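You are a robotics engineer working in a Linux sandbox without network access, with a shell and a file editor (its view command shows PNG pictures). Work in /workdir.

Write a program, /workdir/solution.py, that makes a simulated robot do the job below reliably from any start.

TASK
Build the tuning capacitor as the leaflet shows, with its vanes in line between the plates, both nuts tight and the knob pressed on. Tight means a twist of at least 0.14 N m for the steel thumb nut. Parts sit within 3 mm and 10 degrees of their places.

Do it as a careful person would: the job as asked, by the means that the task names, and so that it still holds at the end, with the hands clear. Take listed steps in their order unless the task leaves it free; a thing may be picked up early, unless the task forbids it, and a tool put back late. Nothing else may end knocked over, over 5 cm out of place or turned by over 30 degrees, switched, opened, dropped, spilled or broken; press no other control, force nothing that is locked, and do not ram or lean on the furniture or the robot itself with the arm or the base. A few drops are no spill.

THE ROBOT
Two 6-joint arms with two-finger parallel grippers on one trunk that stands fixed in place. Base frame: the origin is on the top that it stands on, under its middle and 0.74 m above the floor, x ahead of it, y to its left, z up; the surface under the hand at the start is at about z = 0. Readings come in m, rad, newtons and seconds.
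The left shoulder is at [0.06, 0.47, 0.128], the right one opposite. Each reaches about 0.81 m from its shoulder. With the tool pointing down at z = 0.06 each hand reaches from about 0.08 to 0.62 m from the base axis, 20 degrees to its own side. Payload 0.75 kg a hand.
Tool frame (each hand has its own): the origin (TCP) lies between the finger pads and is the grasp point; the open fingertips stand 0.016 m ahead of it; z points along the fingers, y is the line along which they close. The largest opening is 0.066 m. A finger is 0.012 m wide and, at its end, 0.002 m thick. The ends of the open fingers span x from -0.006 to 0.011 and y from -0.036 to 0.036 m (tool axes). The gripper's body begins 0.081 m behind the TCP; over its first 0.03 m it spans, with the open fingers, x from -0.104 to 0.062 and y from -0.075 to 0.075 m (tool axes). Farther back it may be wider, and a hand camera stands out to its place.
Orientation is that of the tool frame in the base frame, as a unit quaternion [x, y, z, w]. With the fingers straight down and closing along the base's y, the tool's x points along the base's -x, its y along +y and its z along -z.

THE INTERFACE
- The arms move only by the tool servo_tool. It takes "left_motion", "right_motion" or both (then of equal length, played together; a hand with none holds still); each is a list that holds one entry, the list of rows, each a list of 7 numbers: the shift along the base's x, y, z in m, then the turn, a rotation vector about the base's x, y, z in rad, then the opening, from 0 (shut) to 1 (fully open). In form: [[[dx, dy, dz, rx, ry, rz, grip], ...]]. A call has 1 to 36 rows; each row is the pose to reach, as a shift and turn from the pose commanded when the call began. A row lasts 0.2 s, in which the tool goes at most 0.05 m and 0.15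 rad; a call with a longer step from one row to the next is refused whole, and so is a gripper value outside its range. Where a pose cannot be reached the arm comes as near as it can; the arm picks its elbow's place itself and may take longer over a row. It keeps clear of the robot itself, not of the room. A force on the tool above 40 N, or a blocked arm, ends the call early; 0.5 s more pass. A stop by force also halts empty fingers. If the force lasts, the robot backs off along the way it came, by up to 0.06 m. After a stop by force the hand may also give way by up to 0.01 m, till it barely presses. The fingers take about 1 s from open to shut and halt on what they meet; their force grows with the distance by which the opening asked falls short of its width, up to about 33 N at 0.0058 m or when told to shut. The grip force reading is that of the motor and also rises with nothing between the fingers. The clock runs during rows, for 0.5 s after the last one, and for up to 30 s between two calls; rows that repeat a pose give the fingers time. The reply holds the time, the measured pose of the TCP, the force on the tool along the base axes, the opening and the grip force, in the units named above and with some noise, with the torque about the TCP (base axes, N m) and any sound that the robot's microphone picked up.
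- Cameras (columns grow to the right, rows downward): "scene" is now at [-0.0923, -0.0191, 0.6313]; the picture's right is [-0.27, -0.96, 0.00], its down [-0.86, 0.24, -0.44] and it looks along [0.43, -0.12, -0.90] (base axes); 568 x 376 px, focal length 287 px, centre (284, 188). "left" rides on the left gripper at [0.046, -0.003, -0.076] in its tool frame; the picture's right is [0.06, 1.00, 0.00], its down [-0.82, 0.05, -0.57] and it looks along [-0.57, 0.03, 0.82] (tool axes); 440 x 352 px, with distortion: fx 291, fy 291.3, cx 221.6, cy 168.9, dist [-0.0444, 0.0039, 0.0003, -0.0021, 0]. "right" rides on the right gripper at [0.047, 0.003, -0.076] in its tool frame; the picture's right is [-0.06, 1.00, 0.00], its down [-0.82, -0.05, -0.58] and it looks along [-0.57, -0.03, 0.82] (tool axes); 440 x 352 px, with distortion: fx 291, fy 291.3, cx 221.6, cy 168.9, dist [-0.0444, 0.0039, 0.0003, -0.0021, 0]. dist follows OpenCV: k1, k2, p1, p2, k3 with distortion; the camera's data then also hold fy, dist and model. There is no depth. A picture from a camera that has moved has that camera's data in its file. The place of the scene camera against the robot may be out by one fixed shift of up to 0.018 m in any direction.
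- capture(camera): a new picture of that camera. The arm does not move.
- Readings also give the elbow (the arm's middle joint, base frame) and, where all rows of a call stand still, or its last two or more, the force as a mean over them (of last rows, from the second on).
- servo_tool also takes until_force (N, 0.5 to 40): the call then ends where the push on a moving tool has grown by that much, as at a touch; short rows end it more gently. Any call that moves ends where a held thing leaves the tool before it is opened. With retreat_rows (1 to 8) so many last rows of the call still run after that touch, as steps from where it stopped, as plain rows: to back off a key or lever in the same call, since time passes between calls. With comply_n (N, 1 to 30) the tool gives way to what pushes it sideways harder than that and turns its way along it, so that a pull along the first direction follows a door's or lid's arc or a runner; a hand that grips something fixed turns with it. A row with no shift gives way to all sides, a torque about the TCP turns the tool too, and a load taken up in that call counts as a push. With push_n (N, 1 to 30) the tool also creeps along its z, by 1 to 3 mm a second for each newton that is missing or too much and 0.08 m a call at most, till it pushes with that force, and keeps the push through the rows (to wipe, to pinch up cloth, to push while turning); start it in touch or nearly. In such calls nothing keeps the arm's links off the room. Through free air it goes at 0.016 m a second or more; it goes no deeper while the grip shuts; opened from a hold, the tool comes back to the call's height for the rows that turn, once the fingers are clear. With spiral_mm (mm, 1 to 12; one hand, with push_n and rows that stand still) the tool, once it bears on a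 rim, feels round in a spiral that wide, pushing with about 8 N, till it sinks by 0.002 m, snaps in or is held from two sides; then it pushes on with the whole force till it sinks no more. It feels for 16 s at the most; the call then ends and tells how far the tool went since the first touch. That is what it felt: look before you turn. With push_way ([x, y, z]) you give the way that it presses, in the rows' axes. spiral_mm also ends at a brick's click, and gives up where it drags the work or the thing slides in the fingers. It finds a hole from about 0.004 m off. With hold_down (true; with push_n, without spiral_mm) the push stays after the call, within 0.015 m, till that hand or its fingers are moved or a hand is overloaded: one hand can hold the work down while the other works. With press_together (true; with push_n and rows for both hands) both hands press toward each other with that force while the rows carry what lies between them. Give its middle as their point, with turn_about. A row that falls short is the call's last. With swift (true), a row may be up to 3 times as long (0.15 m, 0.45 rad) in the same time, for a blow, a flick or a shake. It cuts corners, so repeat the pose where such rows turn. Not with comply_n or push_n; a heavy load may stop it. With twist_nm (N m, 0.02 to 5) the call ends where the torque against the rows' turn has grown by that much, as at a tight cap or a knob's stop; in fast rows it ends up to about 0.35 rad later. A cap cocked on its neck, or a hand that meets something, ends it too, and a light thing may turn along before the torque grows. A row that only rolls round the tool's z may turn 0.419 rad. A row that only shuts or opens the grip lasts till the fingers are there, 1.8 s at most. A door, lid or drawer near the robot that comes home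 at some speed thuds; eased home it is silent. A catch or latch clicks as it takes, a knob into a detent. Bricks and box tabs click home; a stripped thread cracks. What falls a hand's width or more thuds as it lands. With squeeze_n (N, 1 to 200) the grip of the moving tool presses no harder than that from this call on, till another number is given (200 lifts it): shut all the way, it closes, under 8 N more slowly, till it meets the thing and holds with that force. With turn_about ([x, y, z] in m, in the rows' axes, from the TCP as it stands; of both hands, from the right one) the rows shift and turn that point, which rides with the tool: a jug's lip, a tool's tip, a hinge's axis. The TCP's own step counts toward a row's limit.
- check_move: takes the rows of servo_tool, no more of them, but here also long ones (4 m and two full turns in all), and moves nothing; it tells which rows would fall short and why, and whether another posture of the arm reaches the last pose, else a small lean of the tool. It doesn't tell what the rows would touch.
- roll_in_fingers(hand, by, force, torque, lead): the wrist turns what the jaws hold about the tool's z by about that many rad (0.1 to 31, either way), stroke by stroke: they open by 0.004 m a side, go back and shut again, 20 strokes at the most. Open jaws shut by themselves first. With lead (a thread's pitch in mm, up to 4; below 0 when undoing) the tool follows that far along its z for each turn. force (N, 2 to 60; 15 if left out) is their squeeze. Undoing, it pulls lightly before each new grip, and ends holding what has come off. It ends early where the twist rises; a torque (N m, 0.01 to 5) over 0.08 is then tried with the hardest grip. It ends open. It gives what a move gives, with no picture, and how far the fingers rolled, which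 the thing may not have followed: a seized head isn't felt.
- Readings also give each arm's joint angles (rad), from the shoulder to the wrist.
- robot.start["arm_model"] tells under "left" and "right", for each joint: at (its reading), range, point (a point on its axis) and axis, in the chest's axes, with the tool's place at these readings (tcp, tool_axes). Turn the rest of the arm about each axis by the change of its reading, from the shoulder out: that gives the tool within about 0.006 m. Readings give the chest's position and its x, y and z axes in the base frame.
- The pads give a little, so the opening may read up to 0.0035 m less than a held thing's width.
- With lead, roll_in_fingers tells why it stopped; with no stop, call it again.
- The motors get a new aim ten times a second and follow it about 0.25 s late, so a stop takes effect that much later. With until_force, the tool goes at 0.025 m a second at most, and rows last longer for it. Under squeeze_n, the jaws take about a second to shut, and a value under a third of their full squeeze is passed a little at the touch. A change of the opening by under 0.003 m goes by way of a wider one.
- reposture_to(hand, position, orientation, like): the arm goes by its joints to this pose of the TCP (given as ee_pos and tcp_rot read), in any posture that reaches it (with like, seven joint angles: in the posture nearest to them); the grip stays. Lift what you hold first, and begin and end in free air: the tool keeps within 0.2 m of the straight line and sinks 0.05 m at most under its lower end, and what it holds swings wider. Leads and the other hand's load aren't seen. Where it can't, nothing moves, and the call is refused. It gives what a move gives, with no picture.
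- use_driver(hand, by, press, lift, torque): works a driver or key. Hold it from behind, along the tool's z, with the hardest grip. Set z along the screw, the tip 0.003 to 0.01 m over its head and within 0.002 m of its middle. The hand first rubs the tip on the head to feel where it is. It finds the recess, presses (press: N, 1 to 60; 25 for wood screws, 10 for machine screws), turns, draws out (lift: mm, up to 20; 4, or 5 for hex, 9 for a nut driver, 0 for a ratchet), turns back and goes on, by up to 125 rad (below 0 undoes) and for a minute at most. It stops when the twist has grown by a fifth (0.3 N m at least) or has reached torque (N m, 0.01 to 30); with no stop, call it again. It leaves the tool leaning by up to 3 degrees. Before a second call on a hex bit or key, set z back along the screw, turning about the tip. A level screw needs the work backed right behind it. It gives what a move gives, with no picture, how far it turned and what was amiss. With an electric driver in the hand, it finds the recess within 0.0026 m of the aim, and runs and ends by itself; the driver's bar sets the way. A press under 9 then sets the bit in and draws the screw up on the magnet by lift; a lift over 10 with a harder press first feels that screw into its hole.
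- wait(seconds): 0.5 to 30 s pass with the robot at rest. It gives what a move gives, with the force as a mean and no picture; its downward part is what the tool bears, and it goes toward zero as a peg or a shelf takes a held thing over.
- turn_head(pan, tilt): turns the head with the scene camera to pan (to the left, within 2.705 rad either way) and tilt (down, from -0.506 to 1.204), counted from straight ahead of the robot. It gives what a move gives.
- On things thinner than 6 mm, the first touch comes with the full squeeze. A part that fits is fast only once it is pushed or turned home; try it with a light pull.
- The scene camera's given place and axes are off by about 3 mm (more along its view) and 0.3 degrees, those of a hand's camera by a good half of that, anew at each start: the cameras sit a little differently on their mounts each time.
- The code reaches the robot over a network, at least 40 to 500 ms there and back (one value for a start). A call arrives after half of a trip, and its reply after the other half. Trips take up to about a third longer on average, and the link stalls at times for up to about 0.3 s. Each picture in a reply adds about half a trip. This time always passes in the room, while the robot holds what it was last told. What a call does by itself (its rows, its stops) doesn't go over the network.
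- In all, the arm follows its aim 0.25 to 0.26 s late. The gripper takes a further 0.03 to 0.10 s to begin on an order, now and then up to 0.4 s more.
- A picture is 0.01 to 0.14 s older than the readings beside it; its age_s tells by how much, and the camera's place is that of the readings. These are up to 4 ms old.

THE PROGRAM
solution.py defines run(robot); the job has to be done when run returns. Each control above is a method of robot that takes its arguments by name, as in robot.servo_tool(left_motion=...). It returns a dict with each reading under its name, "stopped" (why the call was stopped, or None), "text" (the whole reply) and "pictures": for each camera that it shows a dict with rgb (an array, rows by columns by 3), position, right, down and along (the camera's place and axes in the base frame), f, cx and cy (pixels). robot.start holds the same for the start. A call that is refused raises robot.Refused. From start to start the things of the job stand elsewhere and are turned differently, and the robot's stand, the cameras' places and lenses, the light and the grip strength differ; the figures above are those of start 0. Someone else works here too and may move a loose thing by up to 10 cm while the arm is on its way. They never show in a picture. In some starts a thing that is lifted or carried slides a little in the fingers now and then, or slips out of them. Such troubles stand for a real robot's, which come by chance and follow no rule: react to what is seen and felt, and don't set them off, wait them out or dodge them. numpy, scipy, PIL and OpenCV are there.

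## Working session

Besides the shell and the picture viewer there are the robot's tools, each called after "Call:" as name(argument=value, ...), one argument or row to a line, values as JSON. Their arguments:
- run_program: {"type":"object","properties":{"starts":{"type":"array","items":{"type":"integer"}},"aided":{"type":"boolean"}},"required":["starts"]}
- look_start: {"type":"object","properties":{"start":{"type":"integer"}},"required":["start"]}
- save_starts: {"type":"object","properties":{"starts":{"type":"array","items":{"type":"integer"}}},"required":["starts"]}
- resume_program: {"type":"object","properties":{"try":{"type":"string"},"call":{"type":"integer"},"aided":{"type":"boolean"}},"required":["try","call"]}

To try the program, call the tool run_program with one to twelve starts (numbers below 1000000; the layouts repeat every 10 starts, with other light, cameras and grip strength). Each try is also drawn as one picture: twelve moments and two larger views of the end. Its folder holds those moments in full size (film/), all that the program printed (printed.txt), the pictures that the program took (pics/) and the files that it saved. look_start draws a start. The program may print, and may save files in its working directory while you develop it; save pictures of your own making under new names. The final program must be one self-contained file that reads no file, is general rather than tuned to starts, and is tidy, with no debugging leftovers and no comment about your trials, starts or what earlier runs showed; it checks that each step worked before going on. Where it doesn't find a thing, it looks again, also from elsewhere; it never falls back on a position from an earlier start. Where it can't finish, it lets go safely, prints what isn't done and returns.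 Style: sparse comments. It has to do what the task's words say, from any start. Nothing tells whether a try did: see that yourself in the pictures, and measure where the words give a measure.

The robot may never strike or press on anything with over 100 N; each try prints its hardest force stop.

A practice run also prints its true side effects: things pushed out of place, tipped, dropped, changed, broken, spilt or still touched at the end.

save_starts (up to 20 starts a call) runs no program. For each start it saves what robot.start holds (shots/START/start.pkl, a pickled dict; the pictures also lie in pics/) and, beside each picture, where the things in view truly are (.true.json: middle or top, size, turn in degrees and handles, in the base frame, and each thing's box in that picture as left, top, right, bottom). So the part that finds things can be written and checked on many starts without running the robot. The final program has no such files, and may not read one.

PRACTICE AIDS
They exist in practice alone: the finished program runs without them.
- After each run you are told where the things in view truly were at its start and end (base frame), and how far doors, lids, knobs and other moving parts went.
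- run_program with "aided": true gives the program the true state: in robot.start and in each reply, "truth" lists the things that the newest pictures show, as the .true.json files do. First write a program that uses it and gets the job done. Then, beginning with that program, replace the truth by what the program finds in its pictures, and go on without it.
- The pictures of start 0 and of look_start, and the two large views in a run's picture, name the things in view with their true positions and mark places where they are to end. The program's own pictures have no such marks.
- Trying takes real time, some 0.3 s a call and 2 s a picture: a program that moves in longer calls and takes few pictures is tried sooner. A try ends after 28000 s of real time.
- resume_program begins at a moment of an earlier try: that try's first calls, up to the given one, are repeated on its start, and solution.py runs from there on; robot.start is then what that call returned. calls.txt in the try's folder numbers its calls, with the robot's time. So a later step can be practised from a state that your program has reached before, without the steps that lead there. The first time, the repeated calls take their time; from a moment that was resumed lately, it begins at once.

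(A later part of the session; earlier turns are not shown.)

```bash
cd /workdir && cat src/50_world*
```

```text
# ---------------------------------------------------------------- calibration

class Calibration:
    """A Kalman filter over both arms' errors and the foot's pose, fed by pictures of the foot."""
    ARM = np.r_[0.015, 0.012, 0.012, 0.04, 0.035, 0.035, 0.015, 0.015, 0.1, [0.8 * MM] * 3, [0.003] * 3]
    LOCAL = spread(0.1, 0.12, 0.04, 0.03)

    def __init__(self, arms, foot):
        self.arms, self.foot = arms, foot
        self.restart()

    def block(self, arm):
        first = 15 * self.arms.index(arm)
        return slice(first, first + 15)

    def restart(self):
        self.P = np.diag(np.r_[self.ARM, self.ARM, np.zeros(6)] ** 2)
        self.P[30:, 30:] = spread(12, 0.3, 0.03, 2)

    def predict(self, view, T):
        """A thing's pose in a hand camera's axes, and how the arm's errors change it."""
        arm = view.arm
        seen = inv(arm.camera(view.q)) @ T
        slope = [log6(inv(seen) @ inv(arm.camera(view.q, arm.errors + d)) @ T) / 1e-5 for d in 1e-5 * np.eye(15)]
        return seen, np.stack(slope, 1)

    def loosened(self, xy, yaw):
        """The covariance with room for the foot to have been pushed."""
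        P = self.P.copy()
        P[30:, 30:] += spread(xy, 0, 0, yaw)
        return P

    def update(self, view, model, rough=False):
        prior, slope = self.predict(view, self.foot)
        J = np.zeros((6, 36))
        J[:, self.block(view.arm)], J[:, 30:] = slope, np.eye(6)
        for P, least_score, least_count in ((self.P, 0.45, 30), (self.loosened(6, 4), 0.62, 70)):
            S = J @ P @ J.T + self.LOCAL
            trials = [np.eye(4)]
            if rough or S[0, 0] + S[1, 1] > (4 * MM) ** 2:
                turns = [spin(angle * DEG) for angle in (0, -4, 4, -8, 8)]
                trials.append(inv(prior) @ search(view, Model(FOOT_BODY, model.blockers), prior, S, 45, turns).T)
            found = search(view, model, prior, S, 6, trials)
            if found.score > least_score and found.count > least_count and found.cost < 60:
                gain = P @ J.T @ np.linalg.inv(S)
                self.correct(view.arm, gain @ log6(inv(prior) @ found.T), P - gain @ (S - found.cov) @ gain.T)
                view.T = view.arm.camera(view.q)
                return True
        return False

    def correct(self, viewer, step, P):
        for arm in self.arms:
            arm.errors = arm.errors + step[self.block(arm)]
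        self.foot, self.P = self.foot @ exp6(step[30:]), P
        self.P[self.block(viewer), self.block(viewer)] += np.diag((0.003 * self.ARM) ** 2)


# ---------------------------------------------------------------- the bench, and getting about over it

class Item:
    """A part with its pose and that pose's covariance."""

    def __init__(self, kind, T, cov=None, score=0.0):
        self.kind, self.T, self.cov, self.score = kind, T, cov, score

    @property
    def place(self):
        return act(self.T, self.kind.middle)[:2]

    def solids(self):
        return self.kind.model.at(self.T)

    def covers(self, point, margin):
        hull = cv2.convexHull(np.float32(act(self.T, self.kind.standing.corners())[:, :2]))
        return cv2.pointPolygonTest(hull, (float(point[0]), float(point[1])), True) > -margin

    def matches(self, other, within):
        return self.kind.upright is other.kind.upright and np.linalg.norm(self.place - other.place) < within


class Bench:
    """Knows where things stand and moves the hands over them."""
    CEILING = 0.152
    GLANCES = [(0, 0, 0), (-0.055, 0, 0), (0, 0, 0.7), (0, 0, -0.7), (-0.02, 0.04, 0), (-0.02, -0.04, 0),
               (0, 0, 1.5), (0, 0, -1.5)]

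    def __init__(self, robot):
        self.robot = robot
        self.arms = [Arm(robot, 'left'), Arm(robot, 'right')]
        self.items, self.built, self.fixtures = [], [], MAST.at(np.eye(4))
        self.board = self.calibration = None
        self.todo = seats()

    @property
    def foot(self):
        return self.calibration.foot

    def stack(self):
        """The solids of the parts that have been put on, in the foot's axes."""
        return [solid for item in self.built for solid in item.solids()]

    def assembly(self):
        return [(s, self.foot @ T) for s, T in FOOT.standing.solids + self.stack()]

    def room(self, without=None):
        loose = [s for item in self.items if item is not without for s in item.solids()]
        return Room(BOARD.model.at(self.board) + self.assembly() + self.fixtures + loose)

    def beyond_board(self, points):
        local = (np.atleast_2d(points)[:, :2] - self.board[:2, 3]) @ self.board[:2, :2]
        return (np.abs(local) - BOARD.model.corners()[:, :2].max(0)).max(1)

    def grounds(self, point, margin=0.0):
        """The heights of what may be under this point."""
        out = self.beyond_board(point)[0]
        return [z for z, possible in ((BOARD.height, out < margin), (0.0, out >= -margin)) if possible]

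    def lifted(self, arm, tool):
        points = hand_shape(66)[0]
        if arm.held:
            points = np.vstack([points, act(arm.held.T, arm.held.kind.model.corners())])
        return shift(z=max(0.0, self.CEILING - act(tool, points)[:, 2].min())) @ tool

    def way(self, arm, goal):
        stops = [self.lifted(arm, arm.tool()), self.lifted(arm, goal), goal]
        return [T for T, before in zip(stops, [arm.tool()] + stops)
                if T is goal or np.abs(gap(before, T)).max() > 3 * MM]

    def go(self, arm, *goals, **options):
        arrived = arm.move(*goals, **options)
        if arm.held and arm.width < arm.held.kind.width - 6 * MM:
            raise Trouble(f'the {arm.held.kind.name} slipped out of the fingers')
        if not arrived:
            raise Trouble(f'the {arm.side} arm did not arrive: {arm.reply["stopped"] or "it fell short"}')

    def park(self, arm):
        side = np.sign(arm.shoulder[1])
        goal = pointing_down(arm.shoulder[0] + 0.17, arm.shoulder[1] - 0.09 * side, 0.25, -0.5 * side)
        if apart(arm.tool(), goal) > 0.03 or arm.tool()[2, 3] < 0.22:
            self.go(arm, *self.way(arm, self.lifted(arm, goal)))

    def make_way(self, arm):
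        self.park(self.arms[1 - self.arms.index(arm)])

    def travel(self, arm, goal, **options):
        """Goes to a pose over the top of everything, with the other arm out of the way."""
        self.make_way(arm)
        self.go(arm, *self.way(arm, goal), **options)

    def possible(self, arm, goal):
        """Whether the arm can travel to a pose; the other arm is parked for the test."""
        try:
            path = arm.route(self.way(arm, goal))
        except Trouble:
            return False
        self.make_way(arm)
        return arm.can(path)

    def glances(self, arm, place, back, yaw=None):
        """Pictures of a place from above everything, each taken from elsewhere."""
        toward = place - arm.shoulder[:2]
        for heading in [yaw] * (yaw is not None) + [np.arctan2(toward[1], toward[0])]:
            for farther, aside, turn_by in self.GLANCES:
                goal = self.lifted(arm, pointing_down(*place, 0, heading + turn_by) @ shift(back + farther, aside))
                if self.room().clearance(goal, FULL_OPEN) > 0.008 and self.possible(arm, goal):
                    self.travel(arm, goal, grip=FULL_OPEN, rest=2 * (arm.width < 0.06))
                    yield arm.look()


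# ---------------------------------------------------------------- finding things

class Finder(Bench):
    """Finds the foot, the board, the leaflet and the loose parts."""
    KINDS = [PLATE, END_PLATE, VANE, KNOB, SHAFT, SLEEVE, NUT]
    TIPPED = [pose(turn([a * DEG, b * DEG, 0])) for a, b in ((0, 0), (0, 11), (0, -11), (0, 22), (0, -22), (7, 0), (-7, 0))]

    def __init__(self, robot):
        super().__init__(robot)
        self.eye = self.plan_view = None
        self.homes, self.misses = [], []

    def overview(self):
        for arm in self.arms:
            self.park(arm)
        return View(self.robot.capture(camera='scene')['pictures']['scene'])

    def locate(self, view, model, yaws, z, centres, step, least):
        """The pose of a large thing that stands near one of these centres, or None."""
        rows = np.vstack([scan(view, model, yaws, z, centre, 0.25, step) for centre in centres])
        fits = [fit(view, model, inv(view.T) @ shift(x, y, z) @ spin(yaw), spread(6, 6, 0.4, 3))
                for _, x, y, yaw in rows[np.argsort(-rows[:, 0])[:5]]]
        found = max(fits, key=lambda found: found.score * found.count / (found.count + 40))
        T = view.T @ found.T
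        return shift(T[0, 3], T[1, 3], z) @ spin(yaw_of(T)) if found.score > least else None

    def find_foot(self):
        centres = [(x, y) for x in (0.15, 0.4) for y in (-0.25, 0, 0.25)]
        for pan, tilt in ((-0.15, 1.15), (0.35, 1.0), (-0.6, 1.0)):
            self.robot.turn_head(pan=pan, tilt=tilt)
            foot = self.locate(self.overview(), FOOT.standing, FOOT.yaws(5 * MM), BOARD.height, centres, 3 * MM, 0.7)
            if foot is not None:
                return foot
        raise Stuck('the foot is nowhere to be seen')

    def calibrate(self):
        for arm in self.arms:
            self.park(arm)
            for turn_by in (0.0, 0.6, -0.6):
                if turn_by or arm.width < 0.06:
                    self.go(arm, arm.tool() @ spin(turn_by), grip=FULL_OPEN, rest=4)
                if arm.find_fingers(arm.look()):
                    break
        self.calibration = Calibration(self.arms, self.find_foot())
        views = []
        for arm in self.arms:
            toward = self.foot[:2, 3] - arm.shoulder[:2]
            heading, side = np.arctan2(toward[1], toward[0]), np.sign(arm.shoulder[1])
            for yaw, back, z, lean in ((0.3, 0.09, 0.2, 0), (1.3, 0.07, 0.17, 0), (-1.3, 0.08, 0.17, 0),
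                                       (-0.2, 0.15, 0.175, 0.35), (0, 0.045, 0.165, 0)):
                for nearer in np.arange(0, 0.4, 0.02):
                    goal = pointing_down(*(self.foot[:2, 3] - nearer * toward), z, heading + side * yaw)
                    goal = goal @ shift(back) @ pitch(-lean)
                    if arm.joints(goal) is not None and arm.joints(goal)[2] > 0.7:
                        self.travel(arm, goal)
                        views.append(arm.look())
                        self.calibration.update(views[-1], FOOT.standing, rough=True)
                        break
        self.calibration.restart()
        good = [view.arm for view in views if self.calibration.update(view, FOOT.standing)]
        if any(good.count(arm) < 3 for arm in self.arms):
            raise Stuck('the hand cameras do not show the foot well enough')
        return views

    def prepare(self):
        """Calibrates the arms and cameras on the foot, and takes stock."""
        views, view = self.calibrate(), self.overview()
        found = search(view, FOOT.standing, inv(view.T) @ self.foot, spread(12, 10, 0.15, 0.7), 14)
        self.eye = view.T = self.foot @ inv(found.T) if found.score > 0.5 else view.T
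        self.find_furniture(view)
        for arm in self.arms:
            arm.balance = self.white_balance([view for view in views if view.arm is arm])
        self.survey(view)
        self.homes = [Item(item.kind, item.T) for item in self.items]

    def find_furniture(self, view):
        prior = inv(view.T) @ self.foot @ shift(z=-BOARD.height)
        found = search(view, BOARD.model, prior, spread(40, 0.5, 0.1, 3), 30, [spin(a * DEG) for a in (0, -4, 4, 90)])
        if found.score < 0.5:
            raise Stuck('the board under the foot is not to be seen')
        T = view.T @ found.T
        self.board = shift(T[0, 3], T[1, 3]) @ spin(yaw_of(T))
        behind = [self.board[:2, 3] + (0.27, y) for y in (-0.12, 0.12)]
        leaflet = self.locate(view, LEAFLET.model, np.arange(-20, 21) * DEG, 0.0, behind, 4 * MM, 0.55)
        if leaflet is not None:
            self.fixtures += LEAFLET.model.at(leaflet)

    def white_balance(self, views):
        """Colour gains that make the board grey."""
        grid = np.stack(np.meshgrid(*[np.linspace(-0.95, 0.95, 40)] * 2, [1.0]), -1).reshape(-1, 3)
        points = act(self.board, grid * BOARD.model.corners().max(0))
        points = points[np.linalg.norm(points[:, :2] - self.foot[:2, 3], axis=1) > 0.11]
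        colours = np.vstack([view.sample(uv[None])[0][view.sees(uv)] for view in views for uv in [view.project(points)]])
        shares = np.median(colours / colours.mean(1, keepdims=True).clip(1), 0)
        return np.float32(1 / shares)

    def foot_model(self):
        return FOOT.standing.behind(self.stack())

    def scene(self):
        """A picture of the scene camera; a foot that it shows to have moved is found anew."""
        view, model = self.overview(), self.foot_model()
        view.T = self.eye
        if fit(view, model, inv(view.T) @ self.foot, spread(1, 1, 0.1, 0.5)).score < 0.6:
            foot = self.locate(view, model, FOOT.yaws(5 * MM), BOARD.height, [self.foot[:2, 3]], 3 * MM, 0.65)
            if foot is not None:
                self.calibration.foot, self.calibration.P = foot, self.calibration.loosened(4, 2)
        return view

    def spot(self, view, kind, centre, radius):
        """Parts of one kind that a picture shows within a circle, the likeliest first."""
        far = view.T[2, 3] > 0.45
        step = (2.5 if kind.flat else 1.5) * MM * (1 if far else 0.65)
        if kind.tint:
            places = blobs(view, kind.tint, 0.018, *((200, 900) if kind is SHAFT else (20, 500)))
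            if kind is SHAFT:
                places = places + 9 * MM * unit((places - view.T[:3, 3]) * [1, 1, 0])
            tiles = [(p[:2], 0.024) for p in places if np.linalg.norm(p[:2] - centre) < radius]
        else:
            count = int(2 * radius / 0.15) + 1
            size = 2 * radius / count
            offsets = (np.arange(count) + 0.5) * size - radius
            tiles = [(centre + (x, y), size) for x in offsets for y in offsets]
        found, margin = [], 0.2 if self.homes else 0.13
        for place, size in tiles:
            rim = np.c_[ring(*place, size / 3, 8), np.full(8, 0.015)]
            if self.beyond_board(rim).min() > margin or not view.sees(view.project(rim)).any():
                continue
            if far and kind.tint:
                found.append(self.guess(view, kind, place))
                continue
            for form in [kind] + ([LYING[kind]] if kind in LYING and not far else []):
                for ground in self.grounds(place, size / 2):
                    for z in ground + np.array(kind.raised[:1] if far else kind.raised):
                        for merit, x, y, yaw in scan(view, form.standing, form.yaws(1.6 * step), z, place, size, step):
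                            if merit > 0.28 and ground in self.grounds(np.array([x, y]), 8 * MM):
                                found += [self.judge(view, form, shift(x, y, z) @ spin(yaw + other))
                                          for other in ([0] if form is kind else np.arange(4) * np.pi / 2)]
        kept = []
        for item in sorted(found, key=lambda item: -item.score):
            if item.score > (0.85 if far else 0.5) and self.beyond_board(item.place)[0] < margin:
                if not any(item.matches(other, 0.65 * kind.width + 3 * MM) for other in kept):
                    kept.append(item)
        return kept

    def guess(self, view, kind, place):
        """A part of which only a patch of colour shows."""
        z = self.grounds(place)[0]
        if kind is not SHAFT:
            place = view.on_level(view.project(np.r_[place, 0.018]), z + kind.height / 2)[0]
        return Item(kind, shift(place[0], place[1], z), spread(4, 1, 0.2, 0.1), 0.9)

    def judge(self, view, kind, T):
        """Fits a part that rests level, or else one that has come down on something."""
        model, prior = kind.standing.behind(self.fixtures, T), inv(view.T) @ T
        cov = spread(3, 1.2, 1.0 if kind is SHAFT else 0.25, 8 if kind.period else 0.1)
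        found = fit(view, model, prior, cov, reaches=(2, 1.5, 1.5) if view.T[2, 3] > 0.45 else (3, 2, 1.5, 1.5))
        if kind.flat and self.homes and 0.35 < found.score < 0.85:
            tipped = search(view, model, prior, spread(4, 6, 10, 8), 5, self.TIPPED)
            found = tipped if tipped.score > found.score + 0.12 else found
        score = found.score * min(1, found.count / max(1, len(shown_edges(kind.standing, found.T))) / 0.6)
        if kind is VANE:
            uv = view.px(act(found.T, np.c_[ring(0.024, 0, 0.011, 12) * [1, 2], np.zeros(12)]))
            copper = has_tint(view, view.sample(uv[None]), COPPER)[0][view.sees(uv)]
            score = min(1, score * (0.6 + 0.55 * copper.sum() / max(1, len(copper))))
        return Item(kind, view.T @ found.T, found.cov, score)

    def confirm(self, view, item, eye):
        """The part as a second picture shows it, which also tells how high it lies; or None."""
        ray = np.r_[unit(act(inv(item.T), eye)), 0, 0, 0]
        cov = item.cov + (8 * MM) ** 2 * np.outer(ray, ray) + spread(0.5, 0.5, 0.3, 0.3)
        found = search(view, item.kind.standing.behind(self.assembly(), item.T), inv(view.T) @ item.T, cov, 8)
        T = view.T @ found.T
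        if found.score < 0.5 or not -0.011 < T[2, 3] < 0.05:
            return None
        levels = [ground + raised for ground in self.grounds(item.place, 0.012) for raised in item.kind.raised]
        level = min(levels, key=lambda z: abs(z - T[2, 3]))
        if abs(level - T[2, 3]) > 6.5 * MM or tilt_of(T) > 3 * DEG:
            return Item(item.kind, T, found.cov + spread(0.5, 1, 0.2, 0.1), found.score)
        return self.judge(view, item.kind, shift(*view.on_level(view.project(T[:3, 3]), level)[0]) @ spin(yaw_of(T)))

    def sighted(self, view, kind, centre, radius):
        """Parts of one kind in a picture, but for those that would lie within something else."""
        view.hide_solids(self.assembly() + self.fixtures, 2)
        others = [Item(FOOT, self.foot)] + [item for item in self.items if item.kind.upright is not kind]
        return [item for item in self.spot(view, kind, centre, radius)
                if kind.flat and item.score > 0.8 or not any(other.covers(item.place, 2 * MM) for other in others)]

    def note(self, found):
        self.items = [item for item in self.items if not any(item.matches(new, 0.012) for new in found)] + found

    def survey(self, view=None):
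        """Takes stock of the loose parts with the scene camera."""
        view = self.plan_view = view or self.scene()
        view.balance = self.white_balance([view])
        known, self.items = self.items, []
        for kind in self.KINDS:
            if any(seat.kind is kind for seat in self.todo):
                self.items += self.sighted(view, kind, self.board[:2, 3], 0.45)
        self.items += [item for item in known if not any(item.matches(new, 0.02) for new in self.items)]

    def seek(self, kind, place):
        """Looks round a place with the nearer hand's camera."""
        for arm in sorted(self.arms, key=lambda arm: np.linalg.norm(place - arm.shoulder[:2])):
            for view in self.glances(arm, place, 0.07):
                self.note(self.sighted(view, kind, place, 0.11))
                return

    def comb(self, kind, around):
        """Searches the bench for a part, yielding after each look."""
        yield self.survey()
        grid = [self.board[:2, 3] + (x, y) for x in np.linspace(-0.2, 0.16, 4) for y in np.linspace(-0.33, 0.33, 6)]
        for place in sorted(grid + [around], key=lambda place: np.linalg.norm(place - around)):
            yield self.seek(kind, place)
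        raise Stuck(f'no {kind.name} is to be found where it can be taken')

    def resting_places(self, item):
        """Where a part can be set down: rows of its middle's place, the height there and its yaw, if that matters."""
        others = [other for other in self.items if other is not item] + [Item(FOOT, self.foot)]
        homes = [home for home in self.homes if home.kind is item.kind and item.kind.flat
                 and not any(other.covers(home.place, 0.01) for other in others)]
        for home in sorted(homes, key=lambda home: np.linalg.norm(home.place - item.place)):
            yield home.place, home.T[2, 3], yaw_of(home.T)
        view, reach = self.plan_view, item.kind.radius + 0.018
        edges = np.max(view.edge_maps(), 0)
        patch = np.vstack([ring(0, 0, r, 16) for r in np.linspace(0.003, reach, 8)])
        places = []
        for x in np.arange(-0.12, 0.121, 0.015):
            for y in np.arange(-0.25, 0.251, 0.015):
                place = act(self.board, [x, y, BOARD.height])
                uv = view.project(np.c_[patch, np.zeros(len(patch))] + place)
                if self.beyond_board(place)[0] < -reach and view.sees(uv).all():
                    if not any(other.covers(place, reach) for other in others):
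                        u, v = np.rint(uv).astype(int).T + 80
                        busy = np.mean(edges[v, u] > 0.3)
                        places.append((10 * busy + np.linalg.norm(place - item.T[:3, 3]), place))
        for _, place in sorted(places, key=lambda row: row[0])[:200:4]:
            yield place[:2], BOARD.height, None
```

```bash
cd /workdir && cat src/60_skills*
```

```text
# ---------------------------------------------------------------- taking parts up and setting them down

def lean_of(tool):
    """How far the fingers point toward where the camera looks."""
    return np.arctan2(-tool[2, 0], -tool[2, 2])


def leans(tool):
    return abs(lean_of(tool)) > 12 * DEG


class Handler(Finder):
    """Chooses grips, picks parts up and watches them in the fingers."""
    STEADY = spread(0.3, 0.15, 0.3, 0.6)
    SLIDING = spread((1.5, 0.3), 4, (1, 5), 1)

    def __init__(self, robot):
        super().__init__(robot)
        self.failed = []

    def opening(self, kind):
        return min(FULL_OPEN, kind.width + (10 if kind.flat else 9) * MM)

    def hand_cost(self, arm, tool, width, room):
        """How awkward a pose of the hand is; None where it cannot be taken."""
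        clearance = room.clearance(tool, width)
        if clearance < 0.8 * MM or arm.joints(shift(z=0.025) @ tool) is None:
            return None
        joints = [arm.joints(tool), arm.passing(self.lifted(arm, shift(z=0.02) @ tool))]
        if any(q is None for q in joints):
            return None
        corners = act(tool, hand_shape(round(width / MM))[0])
        overhang = max(0.0, self.beyond_board(corners[corners[:, 2] < 0.2]).max(initial=0))
        overhang *= 1 + 4 * abs(lean_of(tool))
        stretched = sum(max(0.0, 0.8 - min(q[k] for q in joints)) for k in (2, 4))
        twisted = max(0.0, abs(joints[0][5]) - 2.2)
        return 0.5 * max(0.0, 5 - clearance / MM) + overhang / 0.03 + 5 * stretched + 3 * twisted

    def put_poses(self, arm, seat, in_tool, room):
        """Ways to hold a part over its seat: rows of cost, the seat's pose and the height of letting go."""
        options = []
        for T in [] if seat.stop and leans(inv(in_tool)) else seat.turns():
            for rise in (1 * MM, 4 * MM, 7 * MM):
                tool = self.foot @ shift(z=rise) @ T @ inv(in_tool)
                key = (arm.side, *(tool[:3] * 400).round().ravel())
                if key not in room.known:
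                    room.known[key] = self.hand_cost(arm, tool, seat.kind.width + 6 * MM, room)
                if room.known[key] is not None:
                    askew = abs(wrap(yaw_of(inv(self.foot) @ tool @ DOWN)))
                    options.append((room.known[key] + 0.8 * askew + rise / 0.005, T, max(seat.stop, T[2, 3] + rise)))
        return sorted(options, key=lambda option: option[0])

    def clutter(self, view, item, tool):
        """How much the picture shows of other things where the fingertips would land."""
        half = self.opening(item.kind) / 2
        pad = [(x * MM, side * (half + y * MM), 0.0165) for x in range(-5, 11) for y in range(-2, 6) for side in (1, -1)]
        uv = view.project(act(tool, pad))
        own = cv2.convexHull(np.float32(view.project(act(item.T, item.kind.standing.corners()))))
        uv = uv[view.sees(uv) & [cv2.pointPolygonTest(own, tuple(p), True) < -2.5 for p in uv.tolist()]]
        u, v = np.rint(uv).astype(int).T + 80
        return 8 * np.max([m[v, u] for m in view.edge_maps()], 0).clip(0.25).sum() / len(pad) - 2 * len(uv) / len(pad)

    def grips(self, item, arms, room, view=None):
        """Rows of cost, arm and grip (in the part's axes) for the ways to take hold of a part."""
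        kind, options = item.kind, []
        for grip in kind.grips:
            penalty = 5 * (kind is kind.upright and leans(grip))
            if penalty and any(cost < penalty for cost, _, _ in options):
                continue
            tips = act(item.T @ grip, hand_shape(round(self.opening(kind) / MM))[0])
            tips = tips[tips[:, 2] < tips[:, 2].min() + 0.012]
            depth = max(self.grounds(tip, 4 * MM)[0] - tip[2] for tip in tips)
            grip = shift(z=np.clip(depth + 1.2 * MM, 0, 6.5 * MM)) @ grip
            tool = item.T @ grip
            failures = sum(np.all(np.abs(gap(tool, T)) < [0.006] * 3 + [0.4] * 3) for T in self.failed)
            for arm in arms if failures < 2 else ():
                cost = self.hand_cost(arm, tool, self.opening(kind), room)
                if cost is not None:
                    cost += 0.3 * abs(arm.joints(tool)[5] - (arm.q[5] if view else 0)) + (arm.side == 'left')
                    if view is not None and not kind.flat:
                        cost += 3 * self.clutter(view, item, tool)
                    options.append((cost + penalty + 4 * failures, arm, grip))
        return options

    def best(self, item, options):
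        for _, arm, grip in sorted(options, key=lambda option: option[0])[:16]:
            if self.possible(arm, item.T @ grip):
                return arm, grip
        return None

    def plan(self, item, seat, arms, view=None):
        """The best arm and grip for taking a part straight to its seat, or None."""
        if item.kind is not seat.kind:
            return None
        room, options = self.room(item), []
        for cost, arm, grip in self.grips(item, arms, room, view):
            puts = self.put_poses(arm, seat, inv(grip), room)
            if puts:
                options.append((cost + puts[0][0], arm, grip))
        return self.best(item, options)

    def put_lean(self, item, grip):
        """The lean at which a part taken with this grip is set down, and what it then lacks of standing upright."""
        lean = lean_of(grip)
        if item.kind is item.kind.upright:
            return lean, 0.0
        put = 0.0 if abs(lean) < 0.1 else -35 * DEG if lean > 0 else 50 * DEG
        return put, np.pi / 2 - abs(lean - put)

    def plan_relay(self, item, arms, view=None):
        """The best arm and grip for setting a part down elsewhere, upright if that can be."""
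        return self.best(item, [(cost + 6 * self.put_lean(item, grip)[1], arm, grip)
                                for cost, arm, grip in self.grips(item, arms, self.room(item), view)])

    def clear_height(self, poses, width, room):
        """The least rise at which the hand can pass through these poses."""
        between = [pose(A[:3, :3], A[:3, 3] + t * (B - A)[:3, 3])
                   for A, B in zip(poses, poses[1:]) for t in np.linspace(0, 1, 5)]
        for rise in np.arange(0, 0.12, 0.008):
            if min(room.clearance(shift(z=rise) @ T, width) for T in between) > 7 * MM:
                return rise
        return None

    def refine(self, view, item, doubt):
        item.cov = item.cov + spread(doubt, 0.8 * doubt, 0.1, 0.1)
        model = item.kind.standing.behind(self.assembly(), item.T)
        found = search(view, model, inv(view.T) @ item.T, item.cov, 6)
        if found.score > 0.42:
            item.T, item.cov = view.T @ found.T, found.cov
        return found.score > 0.42

    def approach(self, arm, item, grip):
        """Looks at a part from two places above; returns it as they show it, with the last picture."""
        self.items.remove(item)
        seen = eye = None
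        for view in islice(self.glances(arm, item.place, 0.06 + item.kind.radius / 3, yaw_of(item.T @ grip @ DOWN)), 3):
            found = seen and self.confirm(view, seen, eye)
            if found:
                self.note([found])
                return found, view
            seen = min(self.sighted(view, item.kind.upright, item.T[:2, 3], 0.035), default=None,
                       key=lambda seen: np.linalg.norm(seen.place - item.place) / 0.05 - seen.score)
            eye = view.T[:3, 3]
        self.misses.append(item)
        return None, None

    def hover_over(self, arm, item, grip):
        """Measures a part from two places near by and ends above it; returns whether it is still there."""
        kind, room = item.kind, self.room(item)
        above = shift(z=kind.height + 0.012 - act(grip, hand_shape(66)[0])[:, 2].min()) @ grip
        for back in (0.015, 0.0) if kind.flat else (-0.022, 0.022, 0.0):
            near = above @ shift(back)
            rise = self.clear_height([item.T @ near, item.T @ above], FULL_OPEN, room)
            if rise is not None and self.possible(arm, shift(z=rise) @ item.T @ near):
                self.travel(arm, shift(z=rise) @ item.T @ near, grip=FULL_OPEN)
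                if not self.refine(arm.look(), item, 0.25 + 2 * abs(lean_of(grip))):
                    return False
                self.go(arm, shift(z=rise) @ item.T @ above)
                return self.refine(arm.look(), item, 0.25)
        self.travel(arm, self.lifted(arm, item.T @ above), grip=self.opening(kind))
        return True

    def grasp(self, arm, item, grip):
        """Closes the fingers on a part and lifts it."""
        if not self.hover_over(arm, item, grip):
            return False
        kind, tips, tool = item.kind, [TIPS[:3, 3]], item.T @ grip
        overlap = kind.height - act(grip, hand_shape(66)[0])[:, 2].min()
        over = shift(z=0.03 if kind is SHAFT else overlap + 0.004) @ tool
        if arm.tool()[2, 3] - over[2, 3] > 0.012:
            self.go(arm, arm.tool(), grip=self.opening(kind), rest=2)
        self.go(arm, over, grip=self.opening(kind), rest=2)
        arm.settle(over, tips, 1.0 * MM)
        self.go(arm, tool, speed=0.08, contact=overlap < 2.5 * MM)
        if arm.tool()[2, 3] - tool[2, 3] > 4.5 * MM:
            return False
        if overlap < 2.5 * MM:
            self.go(arm, shift(z=-3.5 * MM) @ tool, speed=0.03, contact=True)
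        else:
            arm.settle(tool, tips, 1.2 * MM, 3)
        if not self.close_on(arm, item, grip):
            return False
        self.items.remove(item)
        if kind is SHAFT:
            self.fixtures.append((HOLDER, item.T))
            self.go(arm, shift(z=0.035) @ arm.tool(), speed=0.08)
        self.go(arm, self.lifted(arm, arm.tool()))
        return True

    def close_on(self, arm, item, grip):
        arm.jaws(0, squeeze_n=200)
        if abs(arm.width + 1.5 * MM - item.kind.width) > 3.5 * MM:
            return False
        arm.held = Item(item.kind, inv(arm.tool()) @ item.T)
        arm.held.T[1, 3] = inv(grip)[1, 3]
        arm.held.origin = item.T
        self.regard(arm, spread(0.8, 0.25, 0.5, 2 if item.kind.period else 0.1))
        return True

    def regard(self, arm, cov=STEADY):
        """Looks how the part lies in the fingers; returns the picture with that part masked."""
        view, held = arm.look(), arm.held
        prior = arm.hand @ held.T
        rods = [(s, T) for s, T in self.assembly() if s in RODS or s in dict(SHAFT.model.solids)]
        model = held.kind.model.behind(rods, view.T @ prior)
        found = search(view, model, prior, cov, 2)
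        pads = inv(held.T) @ TIPS @ shift(z=-4 * MM)
        sliding = adjoint(pads) @ self.SLIDING @ adjoint(pads).T + self.STEADY
        angles = (0, -2.5, 2.5, -5, 5, -8, 8, -12, 12) if held.kind.flat or held.kind is SHAFT else (0,)
        slid = search(view, model, prior, sliding, 30, [pads @ pitch(a * DEG) @ inv(pads) for a in angles], 4)
        points = shown_edges(model, prior)[:, :3]
        moved = np.linalg.norm(view.px(act(slid.T, points)) - view.px(act(prior, points)), axis=1)
        if moved.max(initial=0) > 3 and slid.score > 0.45 and slid.merit > found.merit + 0.06:
            found = slid
        held.T, held.score = inv(arm.hand) @ found.T, found.score
        view.hide_solids(held.kind.model.at(view.T @ found.T), 3)
        held.view = view
        return view

    def let_go(self, arm, width):
        arm.jaws(width)
        arm.held = None
        self.go(arm, self.lifted(arm, arm.tool()))

    def set_down(self, arm, tool):
        held = arm.held
        self.travel(arm, shift(z=0.025) @ tool)
        self.go(arm, shift(z=0.006) @ tool, speed=0.08)
        arm.settle(shift(z=0.006) @ tool, [TIPS[:3, 3]], 1.5 * MM, 3)
        self.go(arm, tool, speed=0.03, contact=True)
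        self.let_go(arm, self.opening(held.kind))

    def relay(self, arm, item, grip, seat):
        """Sets the held part down where it can be taken for its seat."""
        room, lean, held = self.room(), self.put_lean(item, grip)[0], arm.held
        hand = hand_shape(round(self.opening(held.kind) / MM))[0]
        for place, level, heading in self.resting_places(item):
            options = []
            for yaw in np.arange(24) * 15 * DEG:
                tool = pointing_down(0, 0, 0, yaw, lean)
                if heading is not None:
                    tool = spin(wrap(heading - yaw_of(tool @ held.T), np.pi)) @ tool
                lowest = act(tool @ held.T, held.kind.model.corners())[:, 2].min() - level
                lowest = min(lowest, act(tool, hand)[:, 2].min() - MM - self.grounds(place)[0])
                tool = shift(*(place - act(tool @ held.T, held.kind.middle)[:2]), -lowest) @ tool
                cost = self.hand_cost(arm, tool, self.opening(held.kind), room)
                if cost is not None and not any(np.abs(tool - other).max() < 0.05 for _, other in options):
                    options.append((cost + 0.3 * np.abs(arm.joints(tool) - arm.q).sum(), tool))
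            for _, tool in sorted(options, key=lambda option: option[0])[:6 if seat.kind.period else 1]:
                T = shift(*place, level) @ spin(yaw_of(tool @ held.T)) @ shift(*-seat.kind.middle[:2])
                moved = Item(seat.kind, T, spread(4, 1, 0.2, 0.1), 1.0)
                if self.possible(arm, tool) and self.plan(moved, seat, self.arms):
                    self.set_down(arm, tool)
                    self.items.append(moved)
                    return
        raise Trouble(f'there is no room to set the {seat.kind.name} down')

    def choose(self, seat):
        """A part for this seat, with the arm and the grip that suit it; one that may lie on others goes first."""
        def missed(item):
            return sum(item.matches(miss, 0.012) for miss in self.misses)

        def doubt(item):
            off_board = np.clip(self.beyond_board(item.place)[0] / 0.01, 0, 1) + (self.beyond_board(item.place)[0] > 0.13)
            return 3 * missed(item) + off_board - round(item.score, 1) - np.sign(seat.T[1, 3]) * item.place[1]

        items = sorted((item for item in self.items if item.kind.upright is seat.kind and missed(item) < 2), key=doubt)
        strays = [item for item in items if item.kind.flat and not any(item.matches(home, 0.015) for home in self.homes)]
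        for group in (strays, items):
            for planner in (lambda item: self.plan(item, seat, self.arms), lambda item: self.plan_relay(item, self.arms)):
                for item in group:
                    choice = planner(item)
                    if choice:
                        return (item, *choice)
        return None

    def pick(self, seat):
        """Takes up a part for this seat; returns the arm that holds it."""
        last, looks = self.foot[:2, 3], None
        for _ in range(12):
            while (chosen := self.choose(seat)) is None:
                looks = looks or self.comb(seat.kind, last)
                next(looks)
            item, arm, grip = chosen
            last = item.place
            item, view = self.approach(arm, item, grip)
            if item is not None:
                direct = self.plan(item, seat, [arm], view) or self.plan(item, seat, self.arms)
                choice = direct or self.plan_relay(item, [arm], view) or self.plan_relay(item, self.arms)
                if choice is None:
                    self.misses.append(item)
                    continue
                arm, grip = choice
                if self.grasp(arm, item, grip):
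                    if direct:
                        return arm
                    self.relay(arm, item, grip, seat)
                    continue
                self.failed.append(item.T @ grip)
                self.items.remove(item)
                self.let_go(arm, max(arm.width, self.opening(seat.kind)))
            self.survey()
        raise Stuck(f'no {seat.kind.name} could be picked up')
```

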